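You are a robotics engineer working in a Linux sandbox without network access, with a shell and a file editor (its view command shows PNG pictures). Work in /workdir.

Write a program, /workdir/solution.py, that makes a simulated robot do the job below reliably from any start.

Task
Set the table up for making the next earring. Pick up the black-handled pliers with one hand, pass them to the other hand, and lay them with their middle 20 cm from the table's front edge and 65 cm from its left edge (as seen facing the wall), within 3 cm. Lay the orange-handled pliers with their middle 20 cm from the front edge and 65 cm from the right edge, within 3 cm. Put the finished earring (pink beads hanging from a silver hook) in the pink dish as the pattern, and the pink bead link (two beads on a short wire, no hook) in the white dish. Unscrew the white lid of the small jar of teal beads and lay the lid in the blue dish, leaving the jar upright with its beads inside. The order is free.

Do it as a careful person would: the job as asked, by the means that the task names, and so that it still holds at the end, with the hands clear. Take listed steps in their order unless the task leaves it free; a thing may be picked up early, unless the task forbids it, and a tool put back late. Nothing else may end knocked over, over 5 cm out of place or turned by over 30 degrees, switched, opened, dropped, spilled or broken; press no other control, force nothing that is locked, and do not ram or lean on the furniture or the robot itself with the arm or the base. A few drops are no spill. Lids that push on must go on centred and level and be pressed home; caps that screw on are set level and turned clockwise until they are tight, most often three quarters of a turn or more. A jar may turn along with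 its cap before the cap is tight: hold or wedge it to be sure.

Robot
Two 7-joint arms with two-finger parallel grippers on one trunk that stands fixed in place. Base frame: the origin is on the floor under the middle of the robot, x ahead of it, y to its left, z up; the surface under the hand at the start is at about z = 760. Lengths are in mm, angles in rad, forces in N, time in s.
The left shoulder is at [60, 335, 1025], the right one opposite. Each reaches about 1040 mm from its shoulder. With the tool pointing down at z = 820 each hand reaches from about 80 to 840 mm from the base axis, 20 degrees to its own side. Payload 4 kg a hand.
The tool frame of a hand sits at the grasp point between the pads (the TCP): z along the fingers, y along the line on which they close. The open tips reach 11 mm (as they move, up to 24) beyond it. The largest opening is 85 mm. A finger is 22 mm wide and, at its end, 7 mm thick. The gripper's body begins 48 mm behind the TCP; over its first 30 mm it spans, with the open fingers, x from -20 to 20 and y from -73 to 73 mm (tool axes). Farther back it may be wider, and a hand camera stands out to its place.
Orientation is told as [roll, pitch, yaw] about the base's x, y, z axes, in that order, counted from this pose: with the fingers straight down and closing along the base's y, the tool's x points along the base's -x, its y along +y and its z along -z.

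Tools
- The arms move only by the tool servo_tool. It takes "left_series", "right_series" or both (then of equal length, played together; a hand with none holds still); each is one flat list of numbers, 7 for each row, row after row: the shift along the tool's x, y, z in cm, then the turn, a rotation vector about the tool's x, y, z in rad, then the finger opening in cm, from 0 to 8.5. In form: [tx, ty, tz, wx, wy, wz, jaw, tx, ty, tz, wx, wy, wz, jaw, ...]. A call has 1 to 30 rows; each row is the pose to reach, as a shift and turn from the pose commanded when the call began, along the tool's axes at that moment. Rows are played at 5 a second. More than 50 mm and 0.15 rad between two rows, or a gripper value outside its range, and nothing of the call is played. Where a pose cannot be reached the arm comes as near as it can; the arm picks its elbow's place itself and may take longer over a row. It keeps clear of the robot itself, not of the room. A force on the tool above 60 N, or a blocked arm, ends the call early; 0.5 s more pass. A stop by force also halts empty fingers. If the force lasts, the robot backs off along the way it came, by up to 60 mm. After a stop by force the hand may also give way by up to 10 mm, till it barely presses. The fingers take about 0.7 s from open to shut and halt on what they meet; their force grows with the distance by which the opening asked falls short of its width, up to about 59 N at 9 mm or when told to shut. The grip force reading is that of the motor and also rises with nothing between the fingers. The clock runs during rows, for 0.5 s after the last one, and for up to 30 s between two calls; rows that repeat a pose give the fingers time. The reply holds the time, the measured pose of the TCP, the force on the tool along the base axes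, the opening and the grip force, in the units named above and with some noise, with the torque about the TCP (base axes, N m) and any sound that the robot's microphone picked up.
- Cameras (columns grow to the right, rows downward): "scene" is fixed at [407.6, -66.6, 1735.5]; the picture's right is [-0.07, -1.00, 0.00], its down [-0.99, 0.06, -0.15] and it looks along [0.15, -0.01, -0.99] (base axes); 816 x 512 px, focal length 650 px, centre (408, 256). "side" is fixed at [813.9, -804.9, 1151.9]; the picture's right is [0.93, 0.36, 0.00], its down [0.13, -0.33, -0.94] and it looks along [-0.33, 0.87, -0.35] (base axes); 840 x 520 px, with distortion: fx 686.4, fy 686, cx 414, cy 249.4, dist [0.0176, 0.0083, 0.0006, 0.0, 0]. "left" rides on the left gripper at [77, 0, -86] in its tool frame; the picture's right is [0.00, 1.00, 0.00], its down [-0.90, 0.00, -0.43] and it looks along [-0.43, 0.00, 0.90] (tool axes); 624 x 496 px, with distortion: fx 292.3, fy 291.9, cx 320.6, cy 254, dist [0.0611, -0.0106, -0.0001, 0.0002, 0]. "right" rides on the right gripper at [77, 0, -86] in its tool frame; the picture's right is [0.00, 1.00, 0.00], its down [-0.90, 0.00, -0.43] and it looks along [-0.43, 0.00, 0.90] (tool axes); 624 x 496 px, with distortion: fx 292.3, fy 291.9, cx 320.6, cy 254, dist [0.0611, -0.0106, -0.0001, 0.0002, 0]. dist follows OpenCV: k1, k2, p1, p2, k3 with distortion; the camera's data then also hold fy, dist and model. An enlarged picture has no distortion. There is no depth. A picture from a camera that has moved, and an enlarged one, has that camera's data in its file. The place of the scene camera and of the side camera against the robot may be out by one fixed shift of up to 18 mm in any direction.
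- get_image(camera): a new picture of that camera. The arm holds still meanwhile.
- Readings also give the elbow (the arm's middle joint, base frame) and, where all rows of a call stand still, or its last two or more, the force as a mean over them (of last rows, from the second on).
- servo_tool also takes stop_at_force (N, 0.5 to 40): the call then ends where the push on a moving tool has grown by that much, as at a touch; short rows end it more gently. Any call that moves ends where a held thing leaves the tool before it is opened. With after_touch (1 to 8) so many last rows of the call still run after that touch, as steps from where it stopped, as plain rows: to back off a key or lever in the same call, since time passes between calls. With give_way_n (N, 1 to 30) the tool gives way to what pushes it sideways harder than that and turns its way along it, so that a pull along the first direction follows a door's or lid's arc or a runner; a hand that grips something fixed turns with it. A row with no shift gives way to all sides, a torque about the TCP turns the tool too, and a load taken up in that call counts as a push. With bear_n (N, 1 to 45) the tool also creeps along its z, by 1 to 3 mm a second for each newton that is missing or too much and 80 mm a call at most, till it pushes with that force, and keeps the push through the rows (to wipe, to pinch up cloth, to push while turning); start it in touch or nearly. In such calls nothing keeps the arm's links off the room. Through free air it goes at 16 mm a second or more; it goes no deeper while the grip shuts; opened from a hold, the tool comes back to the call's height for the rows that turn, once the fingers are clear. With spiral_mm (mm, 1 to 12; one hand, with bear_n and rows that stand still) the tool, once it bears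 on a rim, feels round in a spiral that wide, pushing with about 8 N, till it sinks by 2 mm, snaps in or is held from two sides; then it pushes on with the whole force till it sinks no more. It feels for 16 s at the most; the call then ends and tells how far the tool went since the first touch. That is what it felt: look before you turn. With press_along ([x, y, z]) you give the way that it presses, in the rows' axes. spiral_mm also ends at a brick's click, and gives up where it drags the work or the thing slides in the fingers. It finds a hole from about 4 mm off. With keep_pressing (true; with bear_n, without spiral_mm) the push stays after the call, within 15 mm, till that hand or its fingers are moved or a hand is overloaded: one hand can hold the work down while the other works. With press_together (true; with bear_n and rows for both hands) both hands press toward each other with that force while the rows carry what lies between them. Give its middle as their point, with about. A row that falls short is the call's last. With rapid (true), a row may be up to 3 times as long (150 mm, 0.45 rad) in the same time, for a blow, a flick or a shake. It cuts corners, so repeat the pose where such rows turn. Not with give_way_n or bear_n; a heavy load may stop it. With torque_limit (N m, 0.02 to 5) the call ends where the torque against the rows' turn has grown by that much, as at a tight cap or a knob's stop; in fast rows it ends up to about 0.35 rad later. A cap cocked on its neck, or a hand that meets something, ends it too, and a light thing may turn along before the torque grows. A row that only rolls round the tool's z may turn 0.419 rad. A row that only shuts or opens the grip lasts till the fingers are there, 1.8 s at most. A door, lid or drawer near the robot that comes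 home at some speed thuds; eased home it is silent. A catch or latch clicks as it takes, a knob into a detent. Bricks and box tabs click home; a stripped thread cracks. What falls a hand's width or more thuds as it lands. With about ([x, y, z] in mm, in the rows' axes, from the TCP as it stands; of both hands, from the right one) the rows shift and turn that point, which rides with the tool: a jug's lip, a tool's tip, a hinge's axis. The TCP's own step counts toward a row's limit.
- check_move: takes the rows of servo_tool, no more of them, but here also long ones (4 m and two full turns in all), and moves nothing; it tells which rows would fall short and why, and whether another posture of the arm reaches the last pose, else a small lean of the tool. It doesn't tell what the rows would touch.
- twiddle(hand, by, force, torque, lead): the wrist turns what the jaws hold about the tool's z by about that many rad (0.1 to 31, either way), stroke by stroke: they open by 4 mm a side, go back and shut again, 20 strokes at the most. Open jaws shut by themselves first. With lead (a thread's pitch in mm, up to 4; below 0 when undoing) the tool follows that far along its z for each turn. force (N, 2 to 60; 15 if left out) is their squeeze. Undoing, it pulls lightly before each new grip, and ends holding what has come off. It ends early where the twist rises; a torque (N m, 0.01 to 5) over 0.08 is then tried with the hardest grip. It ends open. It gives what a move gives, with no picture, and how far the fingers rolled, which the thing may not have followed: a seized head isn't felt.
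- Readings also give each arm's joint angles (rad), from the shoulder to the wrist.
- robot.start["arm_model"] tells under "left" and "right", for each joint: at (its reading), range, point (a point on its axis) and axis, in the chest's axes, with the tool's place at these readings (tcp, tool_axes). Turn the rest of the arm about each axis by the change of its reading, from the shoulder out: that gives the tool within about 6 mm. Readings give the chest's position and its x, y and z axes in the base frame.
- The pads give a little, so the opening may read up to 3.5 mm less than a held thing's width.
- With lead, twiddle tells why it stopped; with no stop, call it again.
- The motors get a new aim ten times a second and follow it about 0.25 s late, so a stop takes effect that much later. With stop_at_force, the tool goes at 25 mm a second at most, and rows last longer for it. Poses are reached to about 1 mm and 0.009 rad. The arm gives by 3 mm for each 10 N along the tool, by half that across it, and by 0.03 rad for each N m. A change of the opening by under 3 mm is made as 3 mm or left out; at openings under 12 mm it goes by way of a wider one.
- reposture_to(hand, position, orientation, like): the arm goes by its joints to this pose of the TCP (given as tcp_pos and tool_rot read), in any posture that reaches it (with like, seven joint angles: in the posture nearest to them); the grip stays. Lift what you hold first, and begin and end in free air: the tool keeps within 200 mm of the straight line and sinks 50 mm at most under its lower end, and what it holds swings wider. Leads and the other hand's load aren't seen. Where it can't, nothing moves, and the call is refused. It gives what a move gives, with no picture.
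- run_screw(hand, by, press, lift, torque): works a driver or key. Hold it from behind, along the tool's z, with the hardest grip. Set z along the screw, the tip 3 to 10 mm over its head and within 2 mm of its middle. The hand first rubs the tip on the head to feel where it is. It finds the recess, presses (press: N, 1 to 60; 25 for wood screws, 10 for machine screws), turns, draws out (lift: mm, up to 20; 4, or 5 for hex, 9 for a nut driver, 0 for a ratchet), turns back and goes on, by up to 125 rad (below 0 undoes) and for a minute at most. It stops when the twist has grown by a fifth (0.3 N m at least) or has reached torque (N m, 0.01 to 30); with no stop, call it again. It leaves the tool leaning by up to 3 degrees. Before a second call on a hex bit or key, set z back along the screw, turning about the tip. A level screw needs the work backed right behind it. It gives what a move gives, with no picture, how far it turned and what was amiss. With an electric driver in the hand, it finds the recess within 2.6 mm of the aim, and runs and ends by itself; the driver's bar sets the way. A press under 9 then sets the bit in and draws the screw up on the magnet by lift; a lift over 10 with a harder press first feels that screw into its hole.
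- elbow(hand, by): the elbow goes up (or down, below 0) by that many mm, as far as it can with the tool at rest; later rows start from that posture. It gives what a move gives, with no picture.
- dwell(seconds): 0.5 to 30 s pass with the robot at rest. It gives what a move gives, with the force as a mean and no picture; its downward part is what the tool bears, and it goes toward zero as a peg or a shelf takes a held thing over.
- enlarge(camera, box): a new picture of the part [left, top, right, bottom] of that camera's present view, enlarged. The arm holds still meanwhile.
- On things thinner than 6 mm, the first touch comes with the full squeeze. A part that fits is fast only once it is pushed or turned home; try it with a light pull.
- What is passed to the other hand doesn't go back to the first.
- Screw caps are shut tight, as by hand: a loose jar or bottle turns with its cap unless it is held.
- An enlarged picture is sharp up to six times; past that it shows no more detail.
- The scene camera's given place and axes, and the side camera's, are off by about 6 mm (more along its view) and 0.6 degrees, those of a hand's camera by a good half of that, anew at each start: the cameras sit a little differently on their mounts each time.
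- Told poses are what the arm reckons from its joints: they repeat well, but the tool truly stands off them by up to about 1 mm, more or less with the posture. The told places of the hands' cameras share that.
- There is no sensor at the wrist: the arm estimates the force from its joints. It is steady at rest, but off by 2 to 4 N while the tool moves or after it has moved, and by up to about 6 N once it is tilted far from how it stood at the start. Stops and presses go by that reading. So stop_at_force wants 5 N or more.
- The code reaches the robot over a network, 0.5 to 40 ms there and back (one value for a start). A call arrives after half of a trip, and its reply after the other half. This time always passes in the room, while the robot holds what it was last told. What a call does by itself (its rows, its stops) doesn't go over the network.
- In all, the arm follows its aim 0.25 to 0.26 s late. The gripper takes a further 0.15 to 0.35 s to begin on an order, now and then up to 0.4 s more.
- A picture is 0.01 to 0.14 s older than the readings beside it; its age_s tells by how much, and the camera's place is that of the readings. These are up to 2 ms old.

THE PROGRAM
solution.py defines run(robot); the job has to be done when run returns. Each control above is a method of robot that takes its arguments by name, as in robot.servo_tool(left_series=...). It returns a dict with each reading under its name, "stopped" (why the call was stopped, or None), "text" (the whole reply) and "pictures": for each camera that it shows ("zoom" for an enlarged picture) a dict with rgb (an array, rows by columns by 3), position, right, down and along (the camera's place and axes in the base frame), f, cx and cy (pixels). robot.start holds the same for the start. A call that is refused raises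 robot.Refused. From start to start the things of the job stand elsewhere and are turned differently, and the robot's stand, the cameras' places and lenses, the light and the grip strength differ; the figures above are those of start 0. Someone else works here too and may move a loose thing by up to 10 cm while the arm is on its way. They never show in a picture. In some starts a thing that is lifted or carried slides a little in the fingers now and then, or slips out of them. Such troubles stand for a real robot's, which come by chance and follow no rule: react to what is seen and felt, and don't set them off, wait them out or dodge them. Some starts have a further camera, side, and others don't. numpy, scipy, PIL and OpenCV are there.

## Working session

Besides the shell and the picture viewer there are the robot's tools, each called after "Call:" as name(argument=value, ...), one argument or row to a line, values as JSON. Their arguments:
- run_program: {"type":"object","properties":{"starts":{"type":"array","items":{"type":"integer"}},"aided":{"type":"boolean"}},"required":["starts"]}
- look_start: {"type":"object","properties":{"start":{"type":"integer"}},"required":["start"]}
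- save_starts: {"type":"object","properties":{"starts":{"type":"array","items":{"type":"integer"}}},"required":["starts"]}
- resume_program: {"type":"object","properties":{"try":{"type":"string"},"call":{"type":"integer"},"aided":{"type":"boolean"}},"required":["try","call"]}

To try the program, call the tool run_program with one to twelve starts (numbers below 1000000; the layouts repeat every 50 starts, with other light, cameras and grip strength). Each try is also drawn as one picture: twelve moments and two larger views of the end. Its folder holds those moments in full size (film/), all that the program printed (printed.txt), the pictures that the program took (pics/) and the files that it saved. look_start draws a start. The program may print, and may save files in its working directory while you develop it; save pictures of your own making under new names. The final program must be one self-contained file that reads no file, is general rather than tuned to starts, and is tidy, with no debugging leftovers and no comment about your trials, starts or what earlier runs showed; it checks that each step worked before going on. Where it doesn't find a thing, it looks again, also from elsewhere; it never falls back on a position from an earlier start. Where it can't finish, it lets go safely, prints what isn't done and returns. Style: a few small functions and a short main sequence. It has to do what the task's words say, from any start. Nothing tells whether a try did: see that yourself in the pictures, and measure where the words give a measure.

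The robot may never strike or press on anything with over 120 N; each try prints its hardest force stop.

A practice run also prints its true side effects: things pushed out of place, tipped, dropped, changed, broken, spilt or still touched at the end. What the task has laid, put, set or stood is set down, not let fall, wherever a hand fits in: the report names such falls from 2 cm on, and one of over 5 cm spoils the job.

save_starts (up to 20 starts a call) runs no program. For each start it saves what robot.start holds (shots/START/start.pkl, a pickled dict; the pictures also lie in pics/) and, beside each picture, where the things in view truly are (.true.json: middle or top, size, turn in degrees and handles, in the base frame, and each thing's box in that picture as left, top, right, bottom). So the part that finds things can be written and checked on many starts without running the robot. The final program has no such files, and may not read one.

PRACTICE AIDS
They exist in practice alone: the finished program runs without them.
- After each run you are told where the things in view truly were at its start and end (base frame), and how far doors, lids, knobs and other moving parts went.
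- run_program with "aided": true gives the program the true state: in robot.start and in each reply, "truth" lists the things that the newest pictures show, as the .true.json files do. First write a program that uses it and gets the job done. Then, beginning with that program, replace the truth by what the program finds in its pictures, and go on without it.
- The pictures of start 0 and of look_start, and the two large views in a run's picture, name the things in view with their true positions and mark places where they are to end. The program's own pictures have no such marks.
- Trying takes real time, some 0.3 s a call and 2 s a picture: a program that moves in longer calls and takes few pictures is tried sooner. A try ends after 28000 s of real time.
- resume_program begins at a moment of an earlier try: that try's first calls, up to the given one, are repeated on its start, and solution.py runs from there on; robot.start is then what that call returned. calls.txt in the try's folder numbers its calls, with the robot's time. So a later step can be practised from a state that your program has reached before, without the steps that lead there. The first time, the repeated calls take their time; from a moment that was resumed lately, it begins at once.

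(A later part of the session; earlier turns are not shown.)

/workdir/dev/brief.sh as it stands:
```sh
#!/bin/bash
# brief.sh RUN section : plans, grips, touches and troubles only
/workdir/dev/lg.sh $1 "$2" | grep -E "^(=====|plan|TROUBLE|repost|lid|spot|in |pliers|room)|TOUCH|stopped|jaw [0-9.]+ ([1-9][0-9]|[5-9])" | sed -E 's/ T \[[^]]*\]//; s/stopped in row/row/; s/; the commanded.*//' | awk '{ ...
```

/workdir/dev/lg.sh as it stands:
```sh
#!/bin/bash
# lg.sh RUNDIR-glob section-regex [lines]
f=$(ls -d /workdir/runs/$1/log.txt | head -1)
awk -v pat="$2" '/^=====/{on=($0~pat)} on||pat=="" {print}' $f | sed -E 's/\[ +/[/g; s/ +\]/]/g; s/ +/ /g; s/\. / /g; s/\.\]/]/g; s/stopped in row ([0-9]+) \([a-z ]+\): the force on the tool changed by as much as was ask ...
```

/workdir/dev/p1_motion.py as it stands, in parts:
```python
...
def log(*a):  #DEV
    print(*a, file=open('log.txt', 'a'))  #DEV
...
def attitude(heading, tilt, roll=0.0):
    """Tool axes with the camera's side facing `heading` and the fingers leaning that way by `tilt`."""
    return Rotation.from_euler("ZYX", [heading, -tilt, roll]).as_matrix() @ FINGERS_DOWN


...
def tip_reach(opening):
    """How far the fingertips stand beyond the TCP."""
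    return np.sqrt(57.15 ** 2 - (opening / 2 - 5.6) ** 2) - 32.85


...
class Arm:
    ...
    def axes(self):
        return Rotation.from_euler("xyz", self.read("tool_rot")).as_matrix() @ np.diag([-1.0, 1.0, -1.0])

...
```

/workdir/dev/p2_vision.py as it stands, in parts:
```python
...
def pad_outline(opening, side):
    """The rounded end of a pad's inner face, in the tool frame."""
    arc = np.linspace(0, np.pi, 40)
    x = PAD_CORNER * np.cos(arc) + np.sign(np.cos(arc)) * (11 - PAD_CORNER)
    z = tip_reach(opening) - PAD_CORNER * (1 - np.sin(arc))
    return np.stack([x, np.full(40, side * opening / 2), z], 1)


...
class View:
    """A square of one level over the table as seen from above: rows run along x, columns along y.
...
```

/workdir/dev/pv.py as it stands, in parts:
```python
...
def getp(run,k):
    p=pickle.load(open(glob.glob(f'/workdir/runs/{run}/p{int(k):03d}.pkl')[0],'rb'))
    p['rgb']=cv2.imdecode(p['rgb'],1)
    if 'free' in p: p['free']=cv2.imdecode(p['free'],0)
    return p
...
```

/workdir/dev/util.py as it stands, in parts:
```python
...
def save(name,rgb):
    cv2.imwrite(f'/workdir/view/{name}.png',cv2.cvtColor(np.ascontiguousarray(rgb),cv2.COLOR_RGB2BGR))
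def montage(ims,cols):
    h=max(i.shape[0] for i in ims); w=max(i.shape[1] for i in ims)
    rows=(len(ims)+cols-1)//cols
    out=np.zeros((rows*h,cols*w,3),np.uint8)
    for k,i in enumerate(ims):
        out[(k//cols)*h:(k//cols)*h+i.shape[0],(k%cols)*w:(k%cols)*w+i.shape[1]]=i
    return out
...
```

```bash
cd /workdir/dev && W=150 ./lg.sh 017_start11 "orange" | head -48; grep -n "stock" /workdir/runs/017_start11/log.txt
```

```text
===== lay the orange pliers
 107.0 right [484.6 -0.5 871.1] [-1.1 -0.1 1.1] [38 20 0] F [1.4 -0.2 -0.2] T [-0.12 0.18 -0.06] jaw 85.2 0.1 [0.68 0.52 -0.59] 
pic 30
glance right [550 50] [('blue dish', [524.0, 4.8], 0.63)]
plan 0.17 right [-11 0 8] [0 0.2 20 20] [524 4.8] 60
 108.8 right [488.1 -60.8 870.2] [1.4 -1 0.2] [60 12 0] F [-2.2 -0.2 0.5] T [-0.09 -0.14 -0.1] jaw 85.2 0.0 [0.62 0.77 0.01] 
pic 31
glance right [524 5] [('blue dish', [522.9, 4.5], 0.61)]
spot blue dish [([522.9, 4.5], 0, 0.61)]
plan 0.16 right [-11 0 8] [0 0.2 20 20] [522.9 4.5] 60
 110.8 right [520 0.7 878.4] [-0.4 0.6 -0.4] [60 11 0] F [-0.2 -1.9 -0.6] T [0.1 -0.07 0.01] jaw 20.1 0.0 [0.61 0.9 -0.01] 
 111.9 right [519.8 0.2 823.8] [-0.6 0.1 -0] [60 11 0] F [-0.5 -0.5 0.1] T [-0.13 0.02 -0.1] jaw 20.1 0.0 [0.68 0.78 -0.06] 
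 114.6 right [520.8 0.2 793.7] [0.4 0.1 -0.1] [60 11 0] F [0.2 1 2] T [-0.28 0.11 0.1] jaw 20.1 0.1 [0.72 0.72 -0.08] 
 117.3 right [501.4 -34.3 794.1] [0.6 -0.5 0.3] [60 11 0] F [-0.6 1.9 0.3] T [-0.37 0.07 -0.11] jaw 20.1 0.1 [0.72 0.64 -0.09] 
 118.2 right [505.3 -24 793.2] [-1 0.3 -0.6] [60 11 0] F [-1.7 -0.5 0.7] T [-0.13 -0.23 0.02] jaw 20.1 0.1 [0.72 0.66 -0.09] 
 119.6 right [505.4 -24.1 879] [0.1 -0.1 0.8] [60 11 0] F [-1.6 -0.3 0.4] T [-0.08 -0.08 -0.14] jaw 20.1 0.1 [0.61 0.86 -0.01] 
 121.1 right [457.5 -43.8 869.6] [0.1 -0.2 -0.4] [36 20 -0] F [-1.2 -1 1.5] T [-0.12 -0.02 -0.15] jaw 85.2 0.0 [0.69 0.41 -0.62] 
pic 32
glance right [523 4] [('blue dish', [569.1, 55.1], 0.44)]
spot blue dish [([569.1, 55.1], 0, 0.44)]
 122.6 right [503.9 6.7 870.1] [-0.7 1 0.1] [37 20 0] F [-0.6 0.1 -0.1] T [-0.13 -0.14 -0.16] jaw 85.2 0.1 [0.66 0.55 -0.55] 
pic 33
glance right [569 55] [('blue dish', [570.5, 55.7], 0.62)]
spot blue dish [([570.5, 55.7], 0, 0.62)]
 125.2 right [672.5 39.8 870] [0.5 -0.1 0] [32 20 0] F [0.1 -2 -1.9] T [0.15 0.01 -0.13] jaw 85.2 0.0 [0.61 0.87 -0.34] 
pic 34
glance right [741 82] []
spot orange pliers [([740.3, 73.1], 86, 0.89)]
plan 0.65 right [-54.3 23.8 -0] [-0.36 0.55 10 26] [740.3 73.1] 86
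 127.5 right [667.4 -79 870.5] [-0.1 -0.7 0.5] [65 32 -0] F [-0.7 0.4 0.5] T [-0.22 0 -0.2] jaw 85.2 0.0 [0.64 0.68 0.48] 
pic 35
glance right [740 73] [('blue dish', [571.6, 54.9], 0.45)]
spot orange pliers [([740.2, 74.2], 86, 0.87)]
plan 0.51 right [-66.8 27.1 -0] [-0.24 0.3 10 26] [740.2 74.2] 86
 130.0 right [709.3 12.7 871] [-0.3 0.1 -0.5] [73 17 0] F [0.7 0 1.3] T [-0.23 0.13 0.04] jaw 25.5 0.0 [0.64 1.24 0.61] 
 130.9 right [710.3 12.9 826] [0.7 0.3 0] [73 17 0] F [-0.3 -0.3 2.2] T [-0.12 0.11 0] jaw 25.5 0.1 [0.68 1.15 0.59] 
 135.1 right [709.1 12.1 785.7] [-0.5 -0.5 5.4] [73 17 0] F [-0.8 1.2 1.4] T [-0.45 0.05 0.04] jaw 25.5 0.0 [0.69 1.08 0.59] TOUCH 17 
 136.0 right [709.2 12.1 785.7] [0.1 0 -0.8] [73 17 0] F [-0.6 1.3 1.1] T [-0.44 0.05 0.04] jaw 25.5 0.0 [0.69 1.07 0.59] 
 137.7 right [709.4 12 786.1] [0.2 -0.1 0.4] [73 17 0] F [-0.6 1 0.2] T [-0.38 -0.08 -0.05] jaw 11.7 47.8 [0.69 1.08 0.59] 
 139.0 right [709 12.4 871.1] [-0.4 0.4 0] [73 17 0] F [-1.6 0.9 0.1] T [-0.22 -0.09 -0.19] jaw 11.7 47.6 [0.63 1.24 0.61] 
plan 8.22 right [-66.8 27.1 -0] [-0.24 0.3 10 19] [568.2 61] 15
 143.2 right [421 68.8 869.3] [-0.5 0.8 -0.7] [1 17 0] F [1.4 -1.3 0.4] T [0 0.41 0.05] jaw 11.7 48.4 [0.43 0.73 -1.26] 
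pic 36
glance right [568 61] []
plan 8.35 right [-66.8 27.1 -0] [-0.24 0.3 10 19] [558.6 63] 15
 145.8 right [490.1 71.9 871] [-0.3 -0 -0.5] [2 17 -0] F [-0.6 0.7 -0.5] T [-0.31 0.03 -0.11] jaw 11.7 48.3 [0.4 0.79 -1.11] 
 146.8 right [490.6 72.5 826.7] [0.2 0.6 0.2] [2 18 -0] F [0.7 -0.8 -0.5] T [-0.2 0.1 -0.06] jaw 11.7 48.1 [0.43 0.69 -1.16] 
 148.6 right [491.1 72.5 808.3] [0.7 0.6 27.5] [1 18 -0] F [1.4 0.6 1.5] T [-0.26 0.32 -0.22] jaw 11.7 48.6 [0.43 0.65 -1.18] TOUCH 7 
26:stock {'pink dish': [815.0, -100.0], 'white dish': [599.0, -208.0], 'blue dish': [525.0, 14.0], 'black pliers': [863.0, 130.0], 'orange pliers': [741.0, 82.0], 'jar': [584.0, -82.0]}
627:stock {'pink dish': [815.0, -100.0], 'white dish': [599.0, -208.0], 'black pliers': [521.0, 247.0], 'orange pliers': [555.0, 64.0]}
667:stock {'pink dish': [815.0, -100.0], 'white dish': [599.0, -208.0], 'black pliers': [521.0, 247.0], 'orange pliers': [555.0, 64.0]}
```

View /workdir/runs/017_start170/film.png

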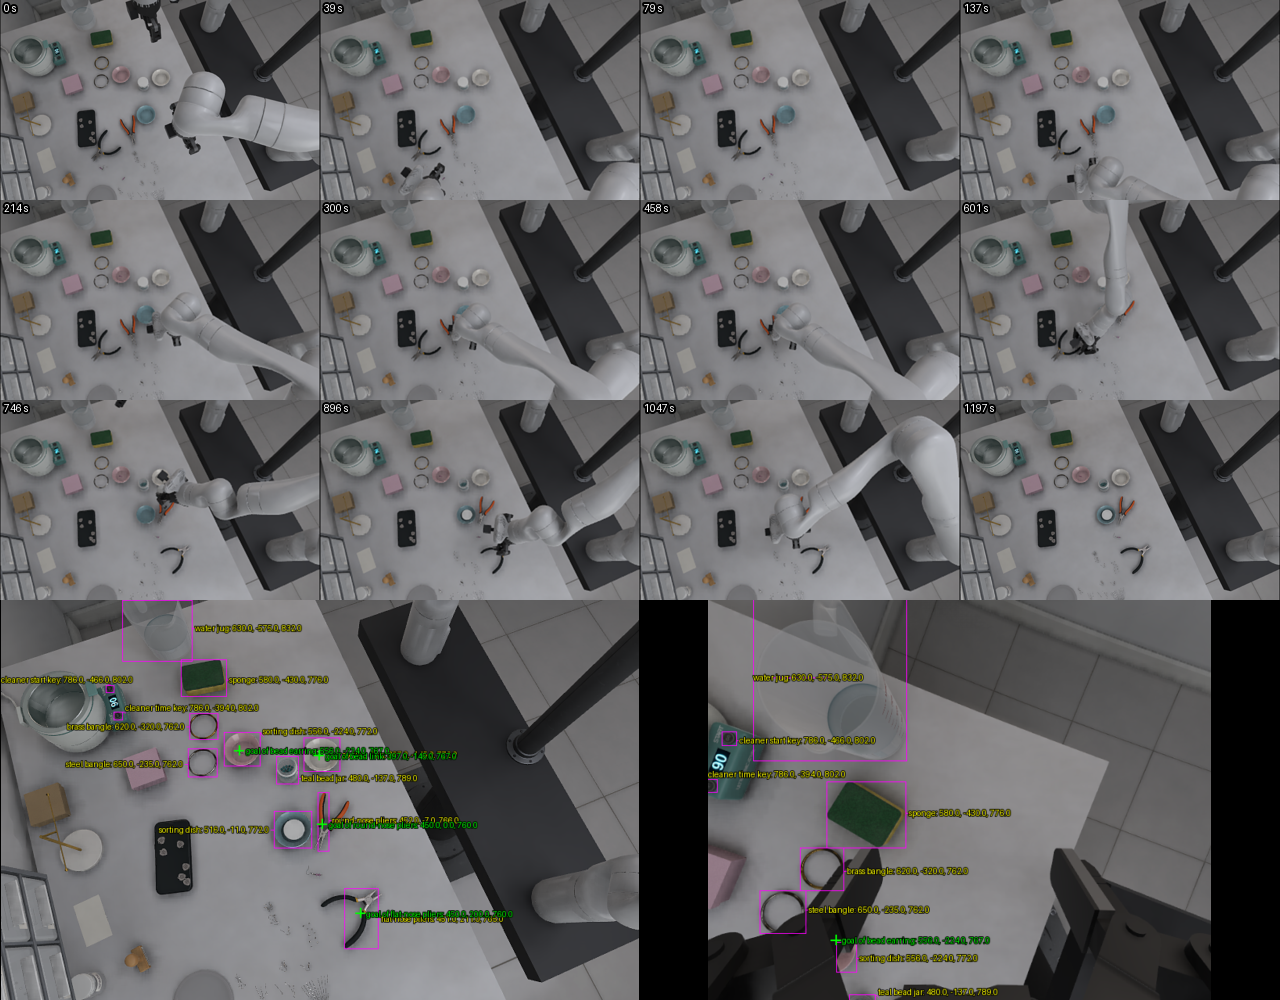

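```bash
cd /workdir/dev && C=170 ./brief.sh 017_start170 "earring|link" | head -75
```

```text
===== put the earring in the pink dish
spot earring [([765.1, 124.4], 126, 0.98)]
spot earring [([764.9, 124.4], 123, 0.95)]
plan 1.03 left [0.5 -0 0] [3.14 0.25 5.7 14] [764.9 124.4] 123
spot earring [([765.1, 125.0], 122, 0.98)]
plan 1.12 left [1.4 1.1 0] [3.39 0.15 5.7 16.5] [765.1 125] 122
 45.8 left [768.5 120.8 785.5] [-0.2 0.3 5.6] [-44 8 0] F [-1 0.3 1.3] jaw 16.4 0.0 [0.62 1.24 0.31] TOUCH 17 
TROUBLE the fingers closed on nothing
spot earring [([650.9, 196.4], -80, 0.93)]
spot earring [([650.5, 196.7], -85, 0.91)]
plan 1.56 left [-15.4 -11.6 0] [0.75 0 5.7 21.5] [650.5 196.7] -85
spot earring [([650.4, 197.5], -83, 0.97)]
plan 1.54 left [-15.4 -11.6 0] [0.75 0 5.7 21.5] [650.4 197.5] -83
 69.6 left [646.1 204.1 783.8] [0.7 -0.2 5.4] [-40 -0 -0] F [-0.3 -0.8 0.3] jaw 22.0 0.0 [0.75 1.13 0.03] TOUCH 17 
 72.2 left [646.2 204 784] [0 0 0.2] [-40 -0 -0] F [-0.2 -0.6 0.3] jaw 3.2 22.0 [0.75 1.13 0.03] 
TROUBLE the fingers closed on nothing
spot earring [([692.5, 196.5], -154, 0.61)]
plan 0.73 left [2 -0 0] [3.14 0 5.7 14] [692.5 196.5] -154
spot earring [([692.7, 196.1], -156, 0.86)]
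plan 0.68 left [2 -0 0] [3.14 0 5.7 14] [692.7 196.1] -156
 92.3 left [700.8 200 784.4] [-0.1 0.2 5.8] [24 0 -0] F [-0.4 -1.3 1.3] jaw 14.0 0.1 [0.57 1.2 -0.9] TOUCH 17 
 94.8 left [701.3 200.6 784.4] [0.4 0.8 0] [24 0 -0] F [-0.2 -1.4 0] jaw 5.6 23.8 [0.57 1.2 -0.9] 
plan 1.34 left [2 -0 0] [3.14 0.35 5.7 14] [561.1 -229.9] 150
 99.4 left [487.6 -187.7 873.6] [-1.4 0.5 0.6] [-30 20 0] F [-0.9 -1.7 -1.5] jaw 5.6 23.7 [0.88 0.93 -0.96] 
spot pink dish [([554.0, -222.7], 0, 0.65)]
plan 1.23 left [2 -0 0] [3.14 0.35 5.7 14] [557.6 -226.2] 135
 101.4 left [558.1 -226.5 872.6] [0.5 -0.2 -1.9] [-45 19 -0] F [0.6 -0.1 -0.9] jaw 5.6 24.3 [1.09 1.15 -0.54] 
spot pink dish [([556.4, -225.4], 0, 0.64)]
in dish [('link', [6.4, 0.8], 0.01)]
===== put the bead link in the white dish
spot link [([658.0, 193.0], -42, 0.9)]
plan 1.48 left [-5.4 -0.6 0] [0.25 0.35 5.7 16.5] [658 193] -42
spot link [([657.8, 193.2], -43, 0.96)]
plan 1.50 left [-6.1 -1.7 0] [0.5 0.25 5.7 19] [657.8 193.2] -43
 134.5 left [655.9 195 785.9] [-0.8 -0 5.5] [-15 14 0] F [-1.4 0.1 1.4] jaw 19.3 0.1 [1.06 0.83 -0.7] TOUCH 17 
 137.5 left [656.2 195.1 786.1] [0 0 0.2] [-15 14 0] F [-0.9 0 0.3] jaw 5.6 61.6 [1.06 0.83 -0.7] 
plan 0.42 left [-6.1 -1.7 0] [0.5 0.25 5.7 19] [399.2 -147.9] -105
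 141.7 left [382.9 -74.9 873.7] [0.1 -0.7 0.7] [-76 14 0] F [0.9 -0.5 -0.6] jaw 5.6 62.5 [1.02 0.94 -0.35] 
spot white dish [([394.7, -142.3], 0, 0.68)]
plan 0.24 left [-6.1 -1.7 0] [0.5 0.25 5.7 19] [394.7 -142.3] -105
 143.4 left [396 -140.4 873.7] [0.3 0.1 -0.5] [-76 14 -0] F [-0.8 0.2 -0.4] jaw 5.6 62.0 [1.01 1.03 -0.31] 
 146.7 left [396.1 -140.6 805.8] [0.4 -0.1 13.2] [-76 14 -0] F [0.3 0.5 0.4] jaw 5.6 62.4 [1.12 0.9 -0.39] TOUCH 8 
TROUBLE something is in the way
plan 0.14 left [-6.1 -1.7 0] [0.5 0.25 5.7 14.7] [498 76] -45
 149.3 left [396.3 -139.7 869.7] [0.2 0.9 -0.3] [-76 14 -0] F [-0.2 -1 -1] jaw 5.6 61.4 [1 1.01 -0.3] 
plan 0.01 left [-6.1 -1.7 0] [0.5 0.25 5.7 14.7] [498 76] -45
 155.6 left [497.5 77.6 871.2] [0.5 -0.2 -0] [-16 14 0] F [0.5 -1.1 -0.7] jaw 5.6 61.9 [0.95 0.83 -1.07] 
 158.6 left [497.2 77 801.9] [0.2 -0.8 12.3] [-16 14 0] F [-0.2 0.4 1.4] jaw 5.6 61.5 [1.12 0.67 -1.23] TOUCH 8 
TROUBLE something is in the way
plan 0.05 left [-6.1 -1.7 0] [0.5 0.25 5.7 14.7] [519.7 73.2] -60
 161.6 left [497.3 77.8 869.9] [0.1 0.8 -0.1] [-16 14 0] F [0.8 -0.2 -0.8] jaw 5.6 62.3 [0.93 0.81 -1.06] 
plan 0.01 left [-6.1 -1.7 0] [0.5 0.25 5.7 14.7] [519.7 73.2] -60
 165.6 left [518.9 74.4 870.3] [-0.3 -0.7 -0.9] [-31 14 -0] F [-0.2 -0.8 0] jaw 5.6 61.9 [0.95 0.85 -0.73] 
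 168.6 left [519.5 74.7 801.7] [0.3 -0.4 12.1] [-32 14 -0] F [-0.7 0 0.8] jaw 5.6 61.8 [1.1 0.7 -0.86] TOUCH 8 
TROUBLE something is in the way
plan 0.06 left [-6.1 -1.7 0] [0.5 0.25 5.7 14.7] [519.7 73.2] -60
 171.8 left [519.5 75.5 870] [0 0.8 0] [-32 14 -0] F [-0.5 -0.7 -1] jaw 5.6 62.1 [0.93 0.83 -0.72] 
plan 0.01 left [-6.1 -1.7 0] [0.5 0.25 5.7 14.7] [519.7 73.2] -60
 176.1 left [519.8 75.2 871.2] [0.6 0.1 -0] [-31 14 0] F [0.1 -0.9 -0.2] jaw 5.6 61.9 [0.94 0.85 -0.73] 
 179.1 left [519.8 74.7 801.9] [0.6 -0.4 12.3] [-31 14 0] F [-0.7 0.6 0] jaw 5.6 61.9 [1.1 0.7 -0.87] TOUCH 8 
TROUBLE something is in the way
 180.2 left [520.5 75.3 801.8] [0.7 0.6 41.8] [-31 14 0] F [-0.2 0.6 0.4] jaw 5.6 62.1 [1.1 0.7 -0.87] TOUCH 3 
spot link [([503.2, 84.3], -29, 1.0)]
spot link [([502.2, 84.6], -37, 0.84)]
plan 0.67 left [-8 0 0] [0 0 5.7 14] [502.2 84.6] -37
spot link [([502.0, 84.9], -37, 0.97)]
plan 0.65 left [-8 0 0] [0 0 5.7 14] [502 84.9] -37
 196.2 left [504.4 83 784.2] [0 -0.1 5.6] [-37 -0 0] F [-0.6 -1 0.9] jaw 14.0 0.0 [0.92 1.03 -0.57] TOUCH 16 
 198.6 left [504.6 83.1 784.2] [0 0 0] [-37 -0 0] F [-0.2 -1 0.4] jaw 5.9 23.8 [0.92 1.03 -0.57] 
plan 0.32 left [-8 0 0] [0 0 5.7 14] [394.7 -142.3] -60
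 202.2 left [368.4 -98.7 872.2] [-1.1 -0 -0.8] [-60 -0 -0] F [0.4 -0.7 -0.7] jaw 5.9 23.1 [0.84 1.26 -0.52] 
spot white dish [([394.4, -142.6], 0, 0.64)]
plan 0.22 left [-8 0 0] [0 0 5.7 14] [394.4 -142.6] -60
 204.1 left [395.3 -145.7 872.8] [-0.6 -0.5 0.6] [-60 0 0] F [-0.4 -0.5 -0.9] jaw 5.9 23.0 [0.84 1.33 -0.43] 
 207.2 left [396.1 -144.8 804] [0.2 0.4 13.4] [-60 0 0] F [-0.6 0.1 0.1] jaw 5.9 23.5 [0.91 1.21 -0.48] TOUCH 8 
```

```bash
cd /workdir/dev && W=150 ./lg.sh 017_start170 "earring" | grep -E "^(pic|spot|plan|TROUBLE|in dish|glance)" | head -60; cat pv.py
```

```text
pic 10
pic 11
glance left [697 184] []
pic 12
pic 13
spot earring [([765.1, 124.4], 126, 0.98)]
pic 14
glance left [765 124] []
pic 15
spot earring [([764.9, 124.4], 123, 0.95)]
plan 1.03 left [0.5 -0 0] [3.14 0.25 5.7 14] [764.9 124.4] 123
pic 16
glance left [765 124] []
pic 17
spot earring [([765.1, 125.0], 122, 0.98)]
plan 1.12 left [1.4 1.1 0] [3.39 0.15 5.7 16.5] [765.1 125] 122
TROUBLE the fingers closed on nothing
pic 18
glance left [765 125] []
pic 19
pic 20
spot earring [([650.9, 196.4], -80, 0.93)]
pic 21
glance left [651 196] []
pic 22
spot earring [([650.5, 196.7], -85, 0.91)]
plan 1.56 left [-15.4 -11.6 0] [0.75 0 5.7 21.5] [650.5 196.7] -85
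pic 23
glance left [651 197] []
pic 24
spot earring [([650.4, 197.5], -83, 0.97)]
plan 1.54 left [-15.4 -11.6 0] [0.75 0 5.7 21.5] [650.4 197.5] -83
TROUBLE the fingers closed on nothing
pic 25
glance left [650 197] []
pic 26
spot earring [([692.5, 196.5], -154, 0.61)]
plan 0.73 left [2 -0 0] [3.14 0 5.7 14] [692.5 196.5] -154
pic 27
glance left [692 197] []
pic 28
spot earring [([692.7, 196.1], -156, 0.86)]
plan 0.68 left [2 -0 0] [3.14 0 5.7 14] [692.7 196.1] -156
plan 1.34 left [2 -0 0] [3.14 0.35 5.7 14] [561.1 -229.9] 150
pic 29
glance left [557 -227] [('pink dish', [554.0, -222.7], 0.65)]
spot pink dish [([554.0, -222.7], 0, 0.65)]
plan 1.23 left [2 -0 0] [3.14 0.35 5.7 14] [557.6 -226.2] 135
pic 30
glance right [554 -223] [('pink dish', [556.4, -225.4], 0.64)]
spot pink dish [([556.4, -225.4], 0, 0.64)]
pic 31
pic 32
in dish [('link', [6.4, 0.8], 0.01)]
pic 110
glance right [558 -225] [('pink dish', [555.9, -226.0], 0.67)]
spot pink dish [([555.9, -226.0], 0, 0.67)]
pic 111
pic 112
in dish [('link', [6.8, 1.6], 0.01)]
import sys,glob,pickle,cv2,numpy as np
sys.path.insert(0,'/workdir/dev')
from util import save,montage,small
def getp(run,k):
    p=pickle.load(open(glob.glob(f'/workdir/runs/{run}/p{int(k):03d}.pkl')[0],'rb'))
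    p['rgb']=cv2.imdecode(p['rgb'],1)
    if 'free' in p: p['free']=cv2.imdecode(p['free'],0)
    return p
if __name__=='__main__':
    ims=[]; run=sys.argv[1]
    for k in sys.argv[3:]:
        if ':' in k: run,k=k.split(':')
        p=getp(run,k); im=p['rgb'].copy()
        if 'free' in p: im[cv2.morphologyEx(p['free'],cv2.MORPH_GRADIENT,np.ones((2,2)))>0]=(255,255,0)
        cv2.putText(im,k,(5,25),0,.8,(255,0,0),2); ims.append(small(im,float(sys.argv[2])))
    save('a',montage(ims,min(len(ims),int(1900/ims[0].shape[1]))))
```

```bash
cd /workdir/dev && python pv.py 017_start170 0.6 17 22 24 26 28 32
```

```text
(no output)
```

View /workdir/view/a.png

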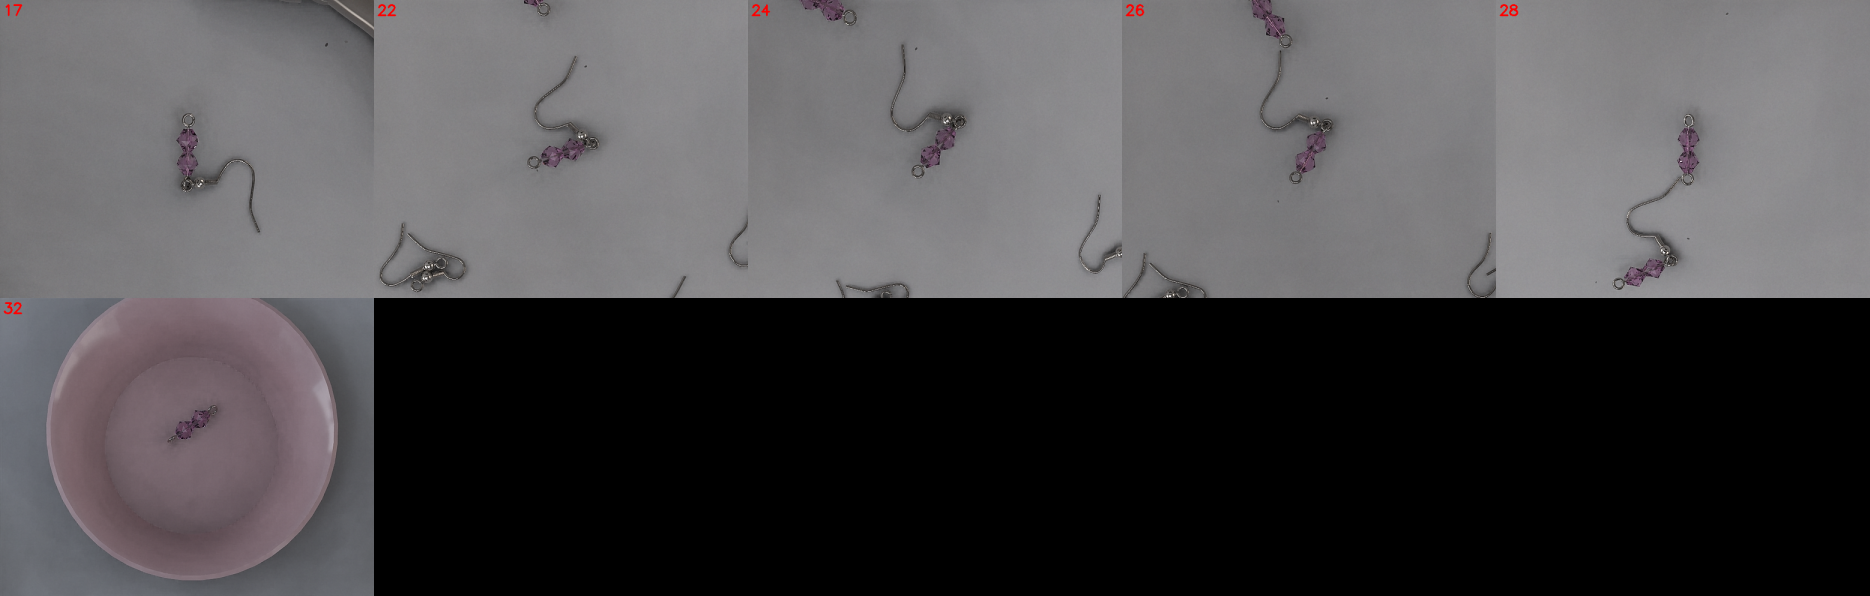

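```bash
cd /workdir/dev && cat > t16.py <<'E'
import glob,re,numpy as np,sys
rows=[]
for f in sorted(glob.glob('/workdir/runs/01[2-9]_*/log.txt')+glob.glob('/workdir/runs/02*/log.txt')):
    L=[re.sub(r'\s+',' ',l.replace('[',' [ ').replace(']',' ] ')).strip() for l in open(f)]
    sec=''; plan=None; last=None
    for i,l in enumerate(L):
        if l.startswith('====='): sec=l
        if 'earring' not in sec and 'link' not in sec: continue
        if l.startswith('spot earring') or l.startswith('spot link'): last=l.split()[1]
        if l.startswith('plan'): plan=l
        m=re.search(r'jaw ([\d.]+) ([\d.]+)',l)
        if m and plan and float(m[1])<9 and i and 'jaw' in L[i-1] and float(re.search(r'jaw ([\d.]+)',L[i-1])[1])>12:
            v=[float(x) for x in re.findall(r'-?\d+\.?\d*',plan)]
            touch=[re.findall(r'-?\d+\.?\d*',x) for x in L[i-3:i] if 'as much as' in x]
            ok='TROUBLE' not in L[i+1]
            ok2='TROUBLE' not in L[i+2] and 'left the tool' not in L[i+1]
            turn=v[4]; skew=(turn+np.pi/2)%np.pi-np.pi/2
            rows.append((f.split('/')[3],last,plan.split()[2],v[5],round(skew,2),int(turn>1.5),round(np.hypot(v[1]+3,v[2]),1),float(m[1]),float(m[2]),touch[-1][6] if touch else '-',ok,ok2))
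import collections
c=collections.defaultdict(lambda:[0,0])
for r in rows: c[(r[1],r[3])][0]+=1; c[(r[1],r[3])][1]+=not r[-2]
for k in sorted(c): print(k,c[k])
for r in rows:
    if not r[-2] or not r[-1] or len(sys.argv)>1: print(r)
E
python t16.py; grep -h "^in dish" /workdir/runs/01[4-7]_*/log.txt | grep -oE "'(earring|link)', \[[^]]*\], [0-9.]+" | awk '{print $1,$NF}' | sort | uniq -c | awk '{printf "%s%s×%s ", $2,$3,$1}'
```

```text
('earring', 0.0) [16, 3]
('earring', 0.15) [14, 3]
('earring', 0.25) [3, 0]
('earring', 0.35) [11, 0]
('earring', 0.45) [4, 2]
('earring', 0.55) [3, 0]
('earring', 0.65) [6, 1]
('earring', 0.75) [4, 0]
('link', 0.0) [41, 0]
('link', 0.15) [10, 0]
('link', 0.25) [8, 0]
('014_start17', 'earring', 'left', 0.15, -0.75, 1, np.float64(4.5), 0.0, 48.7, '8.1', False, True)
('015_start20', 'earring', 'left', 0.15, 0.5, 1, np.float64(4.5), 3.0, 48.5, '5.8', False, True)
('016_start32', 'earring', 'right', 0.45, 0.75, 1, np.float64(2.1), 2.9, 0.1, '5.9', False, True)
('016_start34', 'earring', 'right', 0.0, 0.25, 0, np.float64(17.0), 2.2, 0.1, '5.8', False, True)
('016_start34', 'earring', 'right', 0.0, 0.75, 1, np.float64(5.0), 2.2, 0.0, '5.6', False, False)
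('017_start170', 'earring', 'left', 0.15, 0.25, 1, np.float64(4.5), 3.2, 0.1, '5.6', False, True)
('017_start170', 'earring', 'left', 0.0, 0.75, 0, np.float64(17.0), 3.2, 22.0, '5.4', False, True)
('017_start57', 'earring', 'left', 0.65, 0.5, 0, np.float64(1.3), 3.2, 22.1, '5.8', False, True)
('017_start57', 'earring', 'left', 0.45, 0.75, 0, np.float64(2.1), 2.7, 0.2, '6.', False, True)
'earring',0.54×1 'earring',0.61×1 'earring',0.63×1 'earring',0.64×2 'earring',0.67×1 'earring',0.68×1 'earring',0.69×1 'earring',0.7×1 'earring',0.72×3 'earring',0.73×2 'earring',0.74×1 'earring',0.76×2 'earring',0.77×2 'earring',0.78×1 'earring',0.79×3 'earring',0.8×2 'earring',0.81×6 'earring',0.82×1 'earring',0.84×5 'earring',0.85×1 'earring',0.86×1 'earring',0.87×2 'earring',0.88×2 'earring',0.89×4 'earring',0.9×1 'earring',0.91×3 'earring',0.92×2 'earring',0.93×3 'earring',0.94×2 'earring',0.95×5 'earring',0.96×4 'earring',0.97×3 'earring',0.98×10 'earring',0.99×3 'earring',1.0×5 'link',0.0×1 'link',0.01×22 'link',0.02×14 'link',0.03×9 'link',0.04×1 'link',0.05×5 'link',0.06×2 'link',0.07×1 'link',0.08×4 'link',0.09×7 'link',0.1×5 'link',0.11×4 'link',0.12×3 'link',0.13×1 'link',0.14×1 'link',0.15×2 'link',0.17×1 'link',0.18×2 'link',0.19×2 'link',0.21×3 'link',0.25×1 'link',0.28×1 
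```

```bash
cd /workdir/dev && W=150 ./lg.sh 017_start36 "lid" | grep -E "^(pic|spot|plan|TROUBLE|lid|glance|====)" | head -60
```

```text
===== unscrew the lid and lay it in the blue dish
pic 39
glance left [302 76] [('blue dish', [302.8, 71.8], 0.57)]
spot blue dish [([302.8, 71.8], 0, 0.57)]
pic 40
glance right [473 -135] [('white dish', [494.0, -237.5], 0.63), ('pink dish', [576.8, -42.5], 0.56)]
spot jar [([482.0, -138.1], 0, 0.56)]
plan 0.29 right [-5.5 0 2] [0 0.95 46 66] [482 -138.1] 75
pic 41
glance right [482 -138] [('white dish', [494.2, -238.3], 0.62), ('pink dish', [577.9, -42.9], 0.47)]
spot jar [([482.9, -138.7], 0, 0.52)]
plan 0.27 right [-5.5 0 2] [0 0.95 46 66] [482.9 -138.7] 75
pic 42
lid []
TROUBLE the lid is not where it should be
pic 43
glance left [303 72] [('blue dish', [302.6, 71.7], 0.56)]
spot blue dish [([302.6, 71.7], 0, 0.56)]
pic 44
glance right [483 -139] [('white dish', [492.6, -237.5], 0.62), ('pink dish', [574.8, -43.8], 0.54)]
spot jar [([481.3, -138.0], 0, 0.54)]
plan 0.29 right [-5.5 0 2] [0 0.95 46 66] [481.3 -138] 75
pic 45
glance right [481 -138] [('white dish', [492.6, -237.6], 0.65), ('pink dish', [574.7, -44.6], 0.52)]
spot jar [([482.0, -138.8], 0, 0.53)]
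plan 0.42 right [-5.5 0 2] [0 0.95 46 66] [482 -138.8] 75
pic 46
lid []
TROUBLE the lid is not where it should be
pic 47
glance left [303 72] [('blue dish', [302.9, 71.2], 0.57)]
spot blue dish [([302.9, 71.2], 0, 0.57)]
pic 48
glance right [482 -139] [('white dish', [492.2, -237.4], 0.62), ('pink dish', [574.6, -44.0], 0.56)]
spot jar [([480.9, -138.4], 0, 0.53)]
plan 0.29 right [-5.5 0 2] [0 0.95 46 66] [480.9 -138.4] 75
pic 49
glance right [481 -138] [('white dish', [492.6, -237.4], 0.67), ('pink dish', [573.9, -45.4], 0.44)]
spot jar [([481.3, -138.7], 0, 0.54)]
plan 0.42 right [-5.5 0 2] [0 0.95 46 66] [481.3 -138.7] 75
pic 50
lid []
TROUBLE the lid is not where it should be
pic 51
glance left [303 71] [('blue dish', [302.5, 71.6], 0.56)]
spot blue dish [([302.5, 71.6], 0, 0.56)]
pic 52
glance right [481 -139] [('white dish', [492.4, -237.3], 0.64), ('pink dish', [574.0, -44.5], 0.54)]
spot jar [([480.3, -138.3], 0, 0.51)]
plan 0.31 right [-5.5 0 2] [0 0.95 46 66] [480.3 -138.3] 90
pic 53
glance right [480 -138] [('white dish', [492.8, -236.8], 0.64), ('pink dish', [574.6, -44.0], 0.55)]
spot jar [([480.8, -138.5], 0, 0.52)]
plan 0.31 right [-5.5 0 2] [0 0.95 46 66] [480.8 -138.5] 90
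pic 54
lid [(array([1.7, -2.8]), np.float32(0.51693135))]
plan 0.91 left [-2 0 3] [0 0.6 45 57] [302.5 71.6] -135
pic 55
glance left [303 72] [('blue dish', [302.6, 71.6], 0.56)]
spot blue dish [([302.6, 71.6], 0, 0.56)]
```

```bash
cd /workdir/dev && cat > t17.py <<'E'
import glob,re,numpy as np,sys,cv2
sys.path.insert(0,'/workdir'); import solution as S
from pv import getp
from util import save,montage,small
ims=[]
want=sys.argv[1]
for f in sorted(glob.glob('/workdir/runs/%s/log.txt'%sys.argv[2])):
    run=f.split('/')[3]
    L=[re.sub(r'\s+',' ',l.replace('[',' [ ').replace(']',' ] ')).strip() for l in open(f)]
    sec=''; plan=None; last=None
    for i,l in enumerate(L):
        if l.startswith('====='): sec=l
        if 'earring' not in sec and 'link' not in sec: continue
        if l.startswith('pic'): pic=int(l.split()[1])
        if l.startswith('spot earring') or l.startswith('spot link'): last=l.split()[1]
        if l.startswith('plan'): plan=l
        m=re.search(r'jaw ([\d.]+) ([\d.]+)',l)
        if m and plan and float(m[1])<9 and i and 'jaw' in L[i-1] and float(re.search(r'jaw ([\d.]+)',L[i-1])[1])>12:
            ok='TROUBLE' not in L[i+1]
            if last!='earring' or ok!=(want=='ok'): continue
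            v=[float(x) for x in re.findall(r'-?\d+\.?\d*',plan)]
            n=[float(x) for x in re.findall(r'-?\d+\.?\d*',L[i-1])]
            pos=np.array(n[1:4]); axes=S.attitude(*np.radians(n[7:10]))
            p=getp(run,pic); c=np.array(v[8:10])
            view=S.View(p,c,30,0.15,2.8); im=np.clip(np.exp(view.tone)*170,0,255).astype(np.uint8).copy()
            for op,col in ((v[7],(0,255,0)),(5.7,(255,0,0))):
                for side in (-1,1):
                    q=pos+S.pad_outline(op,side)@axes.T
                    q2=np.array([pos+np.array([x,side*op/2,z])@axes.T for x in (-11,) for z in np.linspace(S.tip_reach(op)-10,S.tip_reach(op)-4,8)])
                    for w in np.r_[q,q2,[pos+np.array([x,side*op/2,S.tip_reach(op)])@axes.T for x in np.linspace(-7,7,30)]]:
                        if w[2]-S.TABLE<4 or op>6 and w[2]-S.TABLE<5:
                            r,cc=((w[:2]-view.corner)/view.cell).astype(int); cv2.circle(im,(int(cc),int(r)),1,col,-1)
            cv2.putText(im,f'{run} t{v[5]} s{v[4]} {m[1]}/{m[2]}',(3,15),0,.5,(255,255,0),1); ims.append(im)
save('a',montage(ims[:15],5))
E
python t17.py miss "01[4-7]_*"
```

```text
(no output)
```

View /workdir/view/a.png

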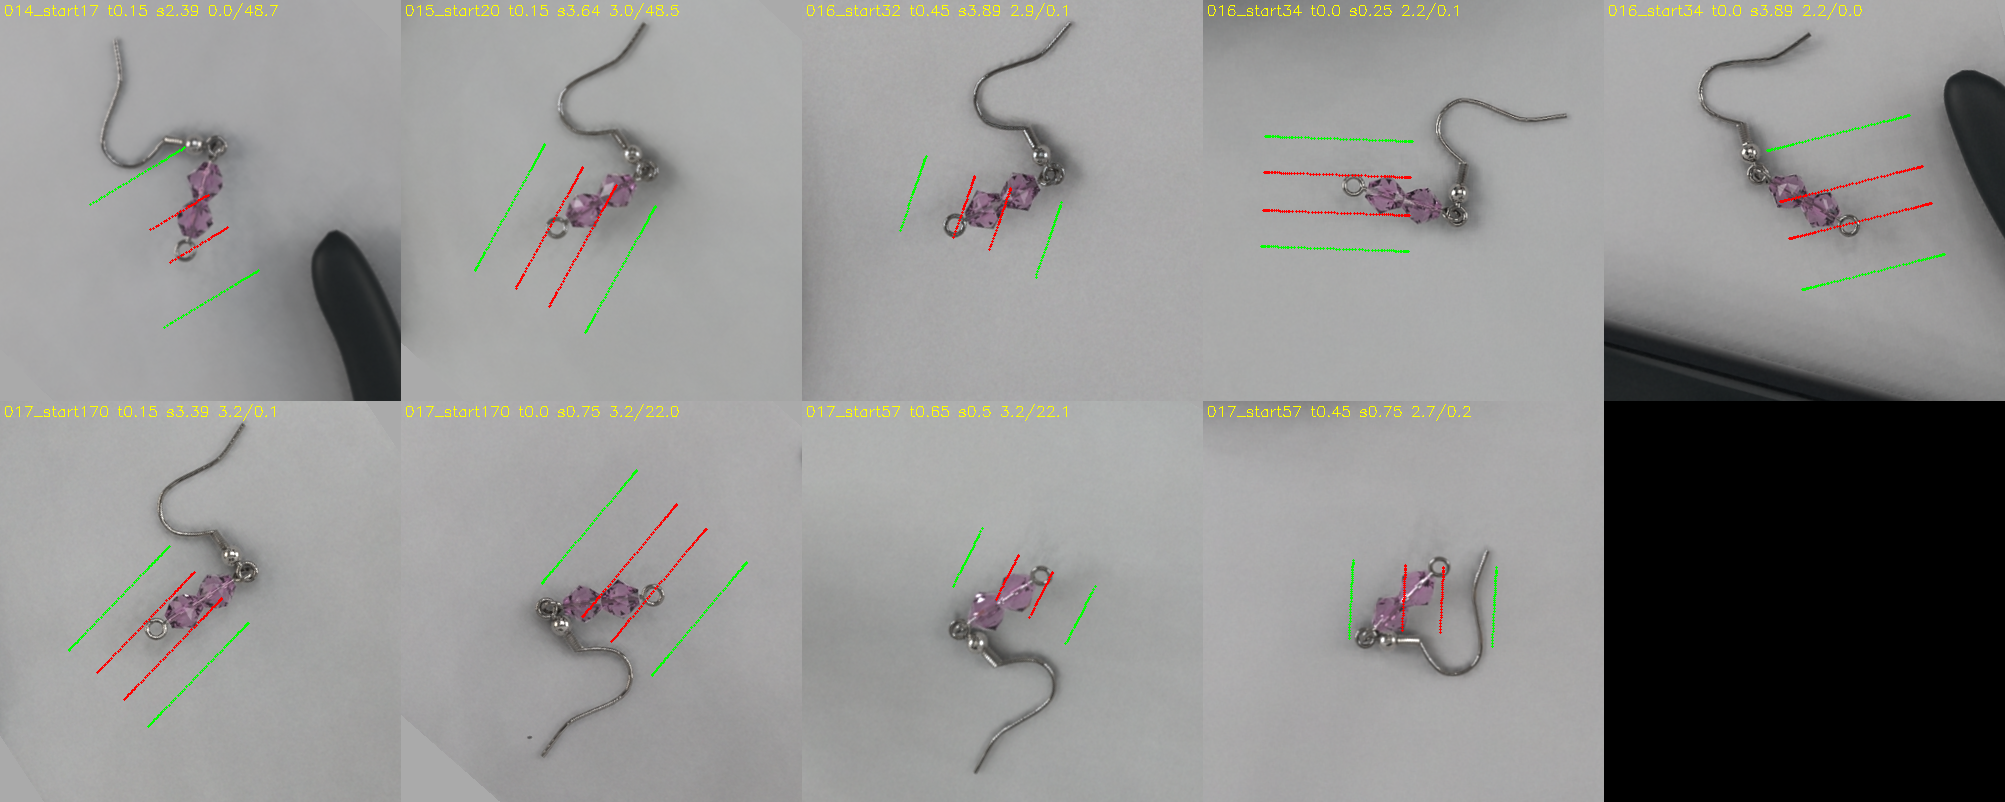

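```bash
cd /workdir/dev && python t16.py all | grep "^('0" | sed 's/np.float64//' | python -c "
import sys,collections
c=collections.defaultdict(lambda:[0,0])
for l in sys.stdin:
    r=eval(l); k=(r[1],abs(r[4]),'tilt0' if r[3]==0 else 'tilt<.3' if r[3]<.3 else 'tilt>.3', r[5])
    c[k][0]+=1; c[k][1]+=not r[-2]
for k in sorted(c): print(k,c[k])
"; for r in 014_start17 015_start20 016_start32 016_start34 017_start57; do echo $r; W=110 ./lg.sh $r earring | grep -E "^(spot ear|plan|TROUBLE)" | grep -B2 -A1 "closed on nothing"; done
```

```text
('earring', 0.0, 'tilt0', 1) [1, 0]
('earring', 0.0, 'tilt<.3', 0) [3, 0]
('earring', 0.0, 'tilt<.3', 1) [1, 0]
('earring', 0.0, 'tilt>.3', 0) [2, 0]
('earring', 0.0, 'tilt>.3', 1) [6, 0]
('earring', 0.25, 'tilt0', 0) [3, 1]
('earring', 0.25, 'tilt0', 1) [7, 0]
('earring', 0.25, 'tilt<.3', 1) [6, 1]
('earring', 0.25, 'tilt>.3', 0) [7, 0]
('earring', 0.25, 'tilt>.3', 1) [5, 0]
('earring', 0.5, 'tilt0', 0) [1, 0]
('earring', 0.5, 'tilt0', 1) [1, 0]
('earring', 0.5, 'tilt<.3', 0) [2, 0]
('earring', 0.5, 'tilt<.3', 1) [3, 1]
('earring', 0.5, 'tilt>.3', 0) [5, 1]
('earring', 0.5, 'tilt>.3', 1) [1, 0]
('earring', 0.75, 'tilt0', 0) [1, 1]
('earring', 0.75, 'tilt0', 1) [2, 1]
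('earring', 0.75, 'tilt<.3', 1) [2, 1]
('earring', 0.75, 'tilt>.3', 0) [1, 1]
('earring', 0.75, 'tilt>.3', 1) [1, 1]
('link', 0.0, 'tilt0', 0) [13, 0]
('link', 0.0, 'tilt0', 1) [25, 0]
('link', 0.0, 'tilt<.3', 1) [16, 0]
('link', 0.25, 'tilt0', 1) [3, 0]
('link', 0.25, 'tilt<.3', 1) [1, 0]
('link', 0.5, 'tilt<.3', 0) [1, 0]
014_start17
spot earring [([659.1, 58.5], 164, 0.91)]
plan 3.41 left [0.3 -3.1 0] [2.39 0.15 5.7 21.5] [659.1 58.5] 164
TROUBLE the fingers closed on nothing
spot earring [([662.7, 59.7], 113, 0.96)]
015_start20
spot earring [([767.9, 123.7], 123, 0.99)]
plan 1.00 left [0.9 2.2 0] [3.64 0.15 5.7 19] [767.9 123.7] 123
TROUBLE the fingers closed on nothing
spot earring [([761.8, 130.8], 116, 0.99)]
016_start32
spot earring [([735.9, 82.8], 118, 1.0)]
plan 2.43 right [-1.5 1.4 0] [3.89 0.45 5.7 21.5] [735.9 82.8] 118
TROUBLE the fingers closed on nothing
spot earring [([703.0, 106.8], 95, 0.94)]
016_start34
spot earring [([640.9, -138.1], 74, 1.0)]
plan 1.07 right [-19.5 -4.2 0] [0.25 0 5.7 16.5] [640.9 -138.1] 74
TROUBLE the fingers closed on nothing
spot earring [([712.4, -86.1], -123, 0.98)]
017_start57
spot earring [([897.7, 270.9], -55, 0.89)]
plan 2.63 left [-4.2 -0.6 0] [0.5 0.65 5.7 19] [897.7 270.9] -55
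TROUBLE the fingers closed on nothing
spot earring [([902.2, 271.6], -29, 0.97)]
--
spot earring [([857.9, 79.5], -46, 0.7)]
plan 2.61 left [-4.5 -1.4 0] [0.75 0.45 5.7 21.5] [857.9 79.5] -46
TROUBLE the fingers closed on nothing
spot earring [([868.9, 85.2], 21, 0.99)]
```

```bash
cd /workdir/dev && python pv.py 017_start36 0.75 42 46 54
```

```text
(no output)
```

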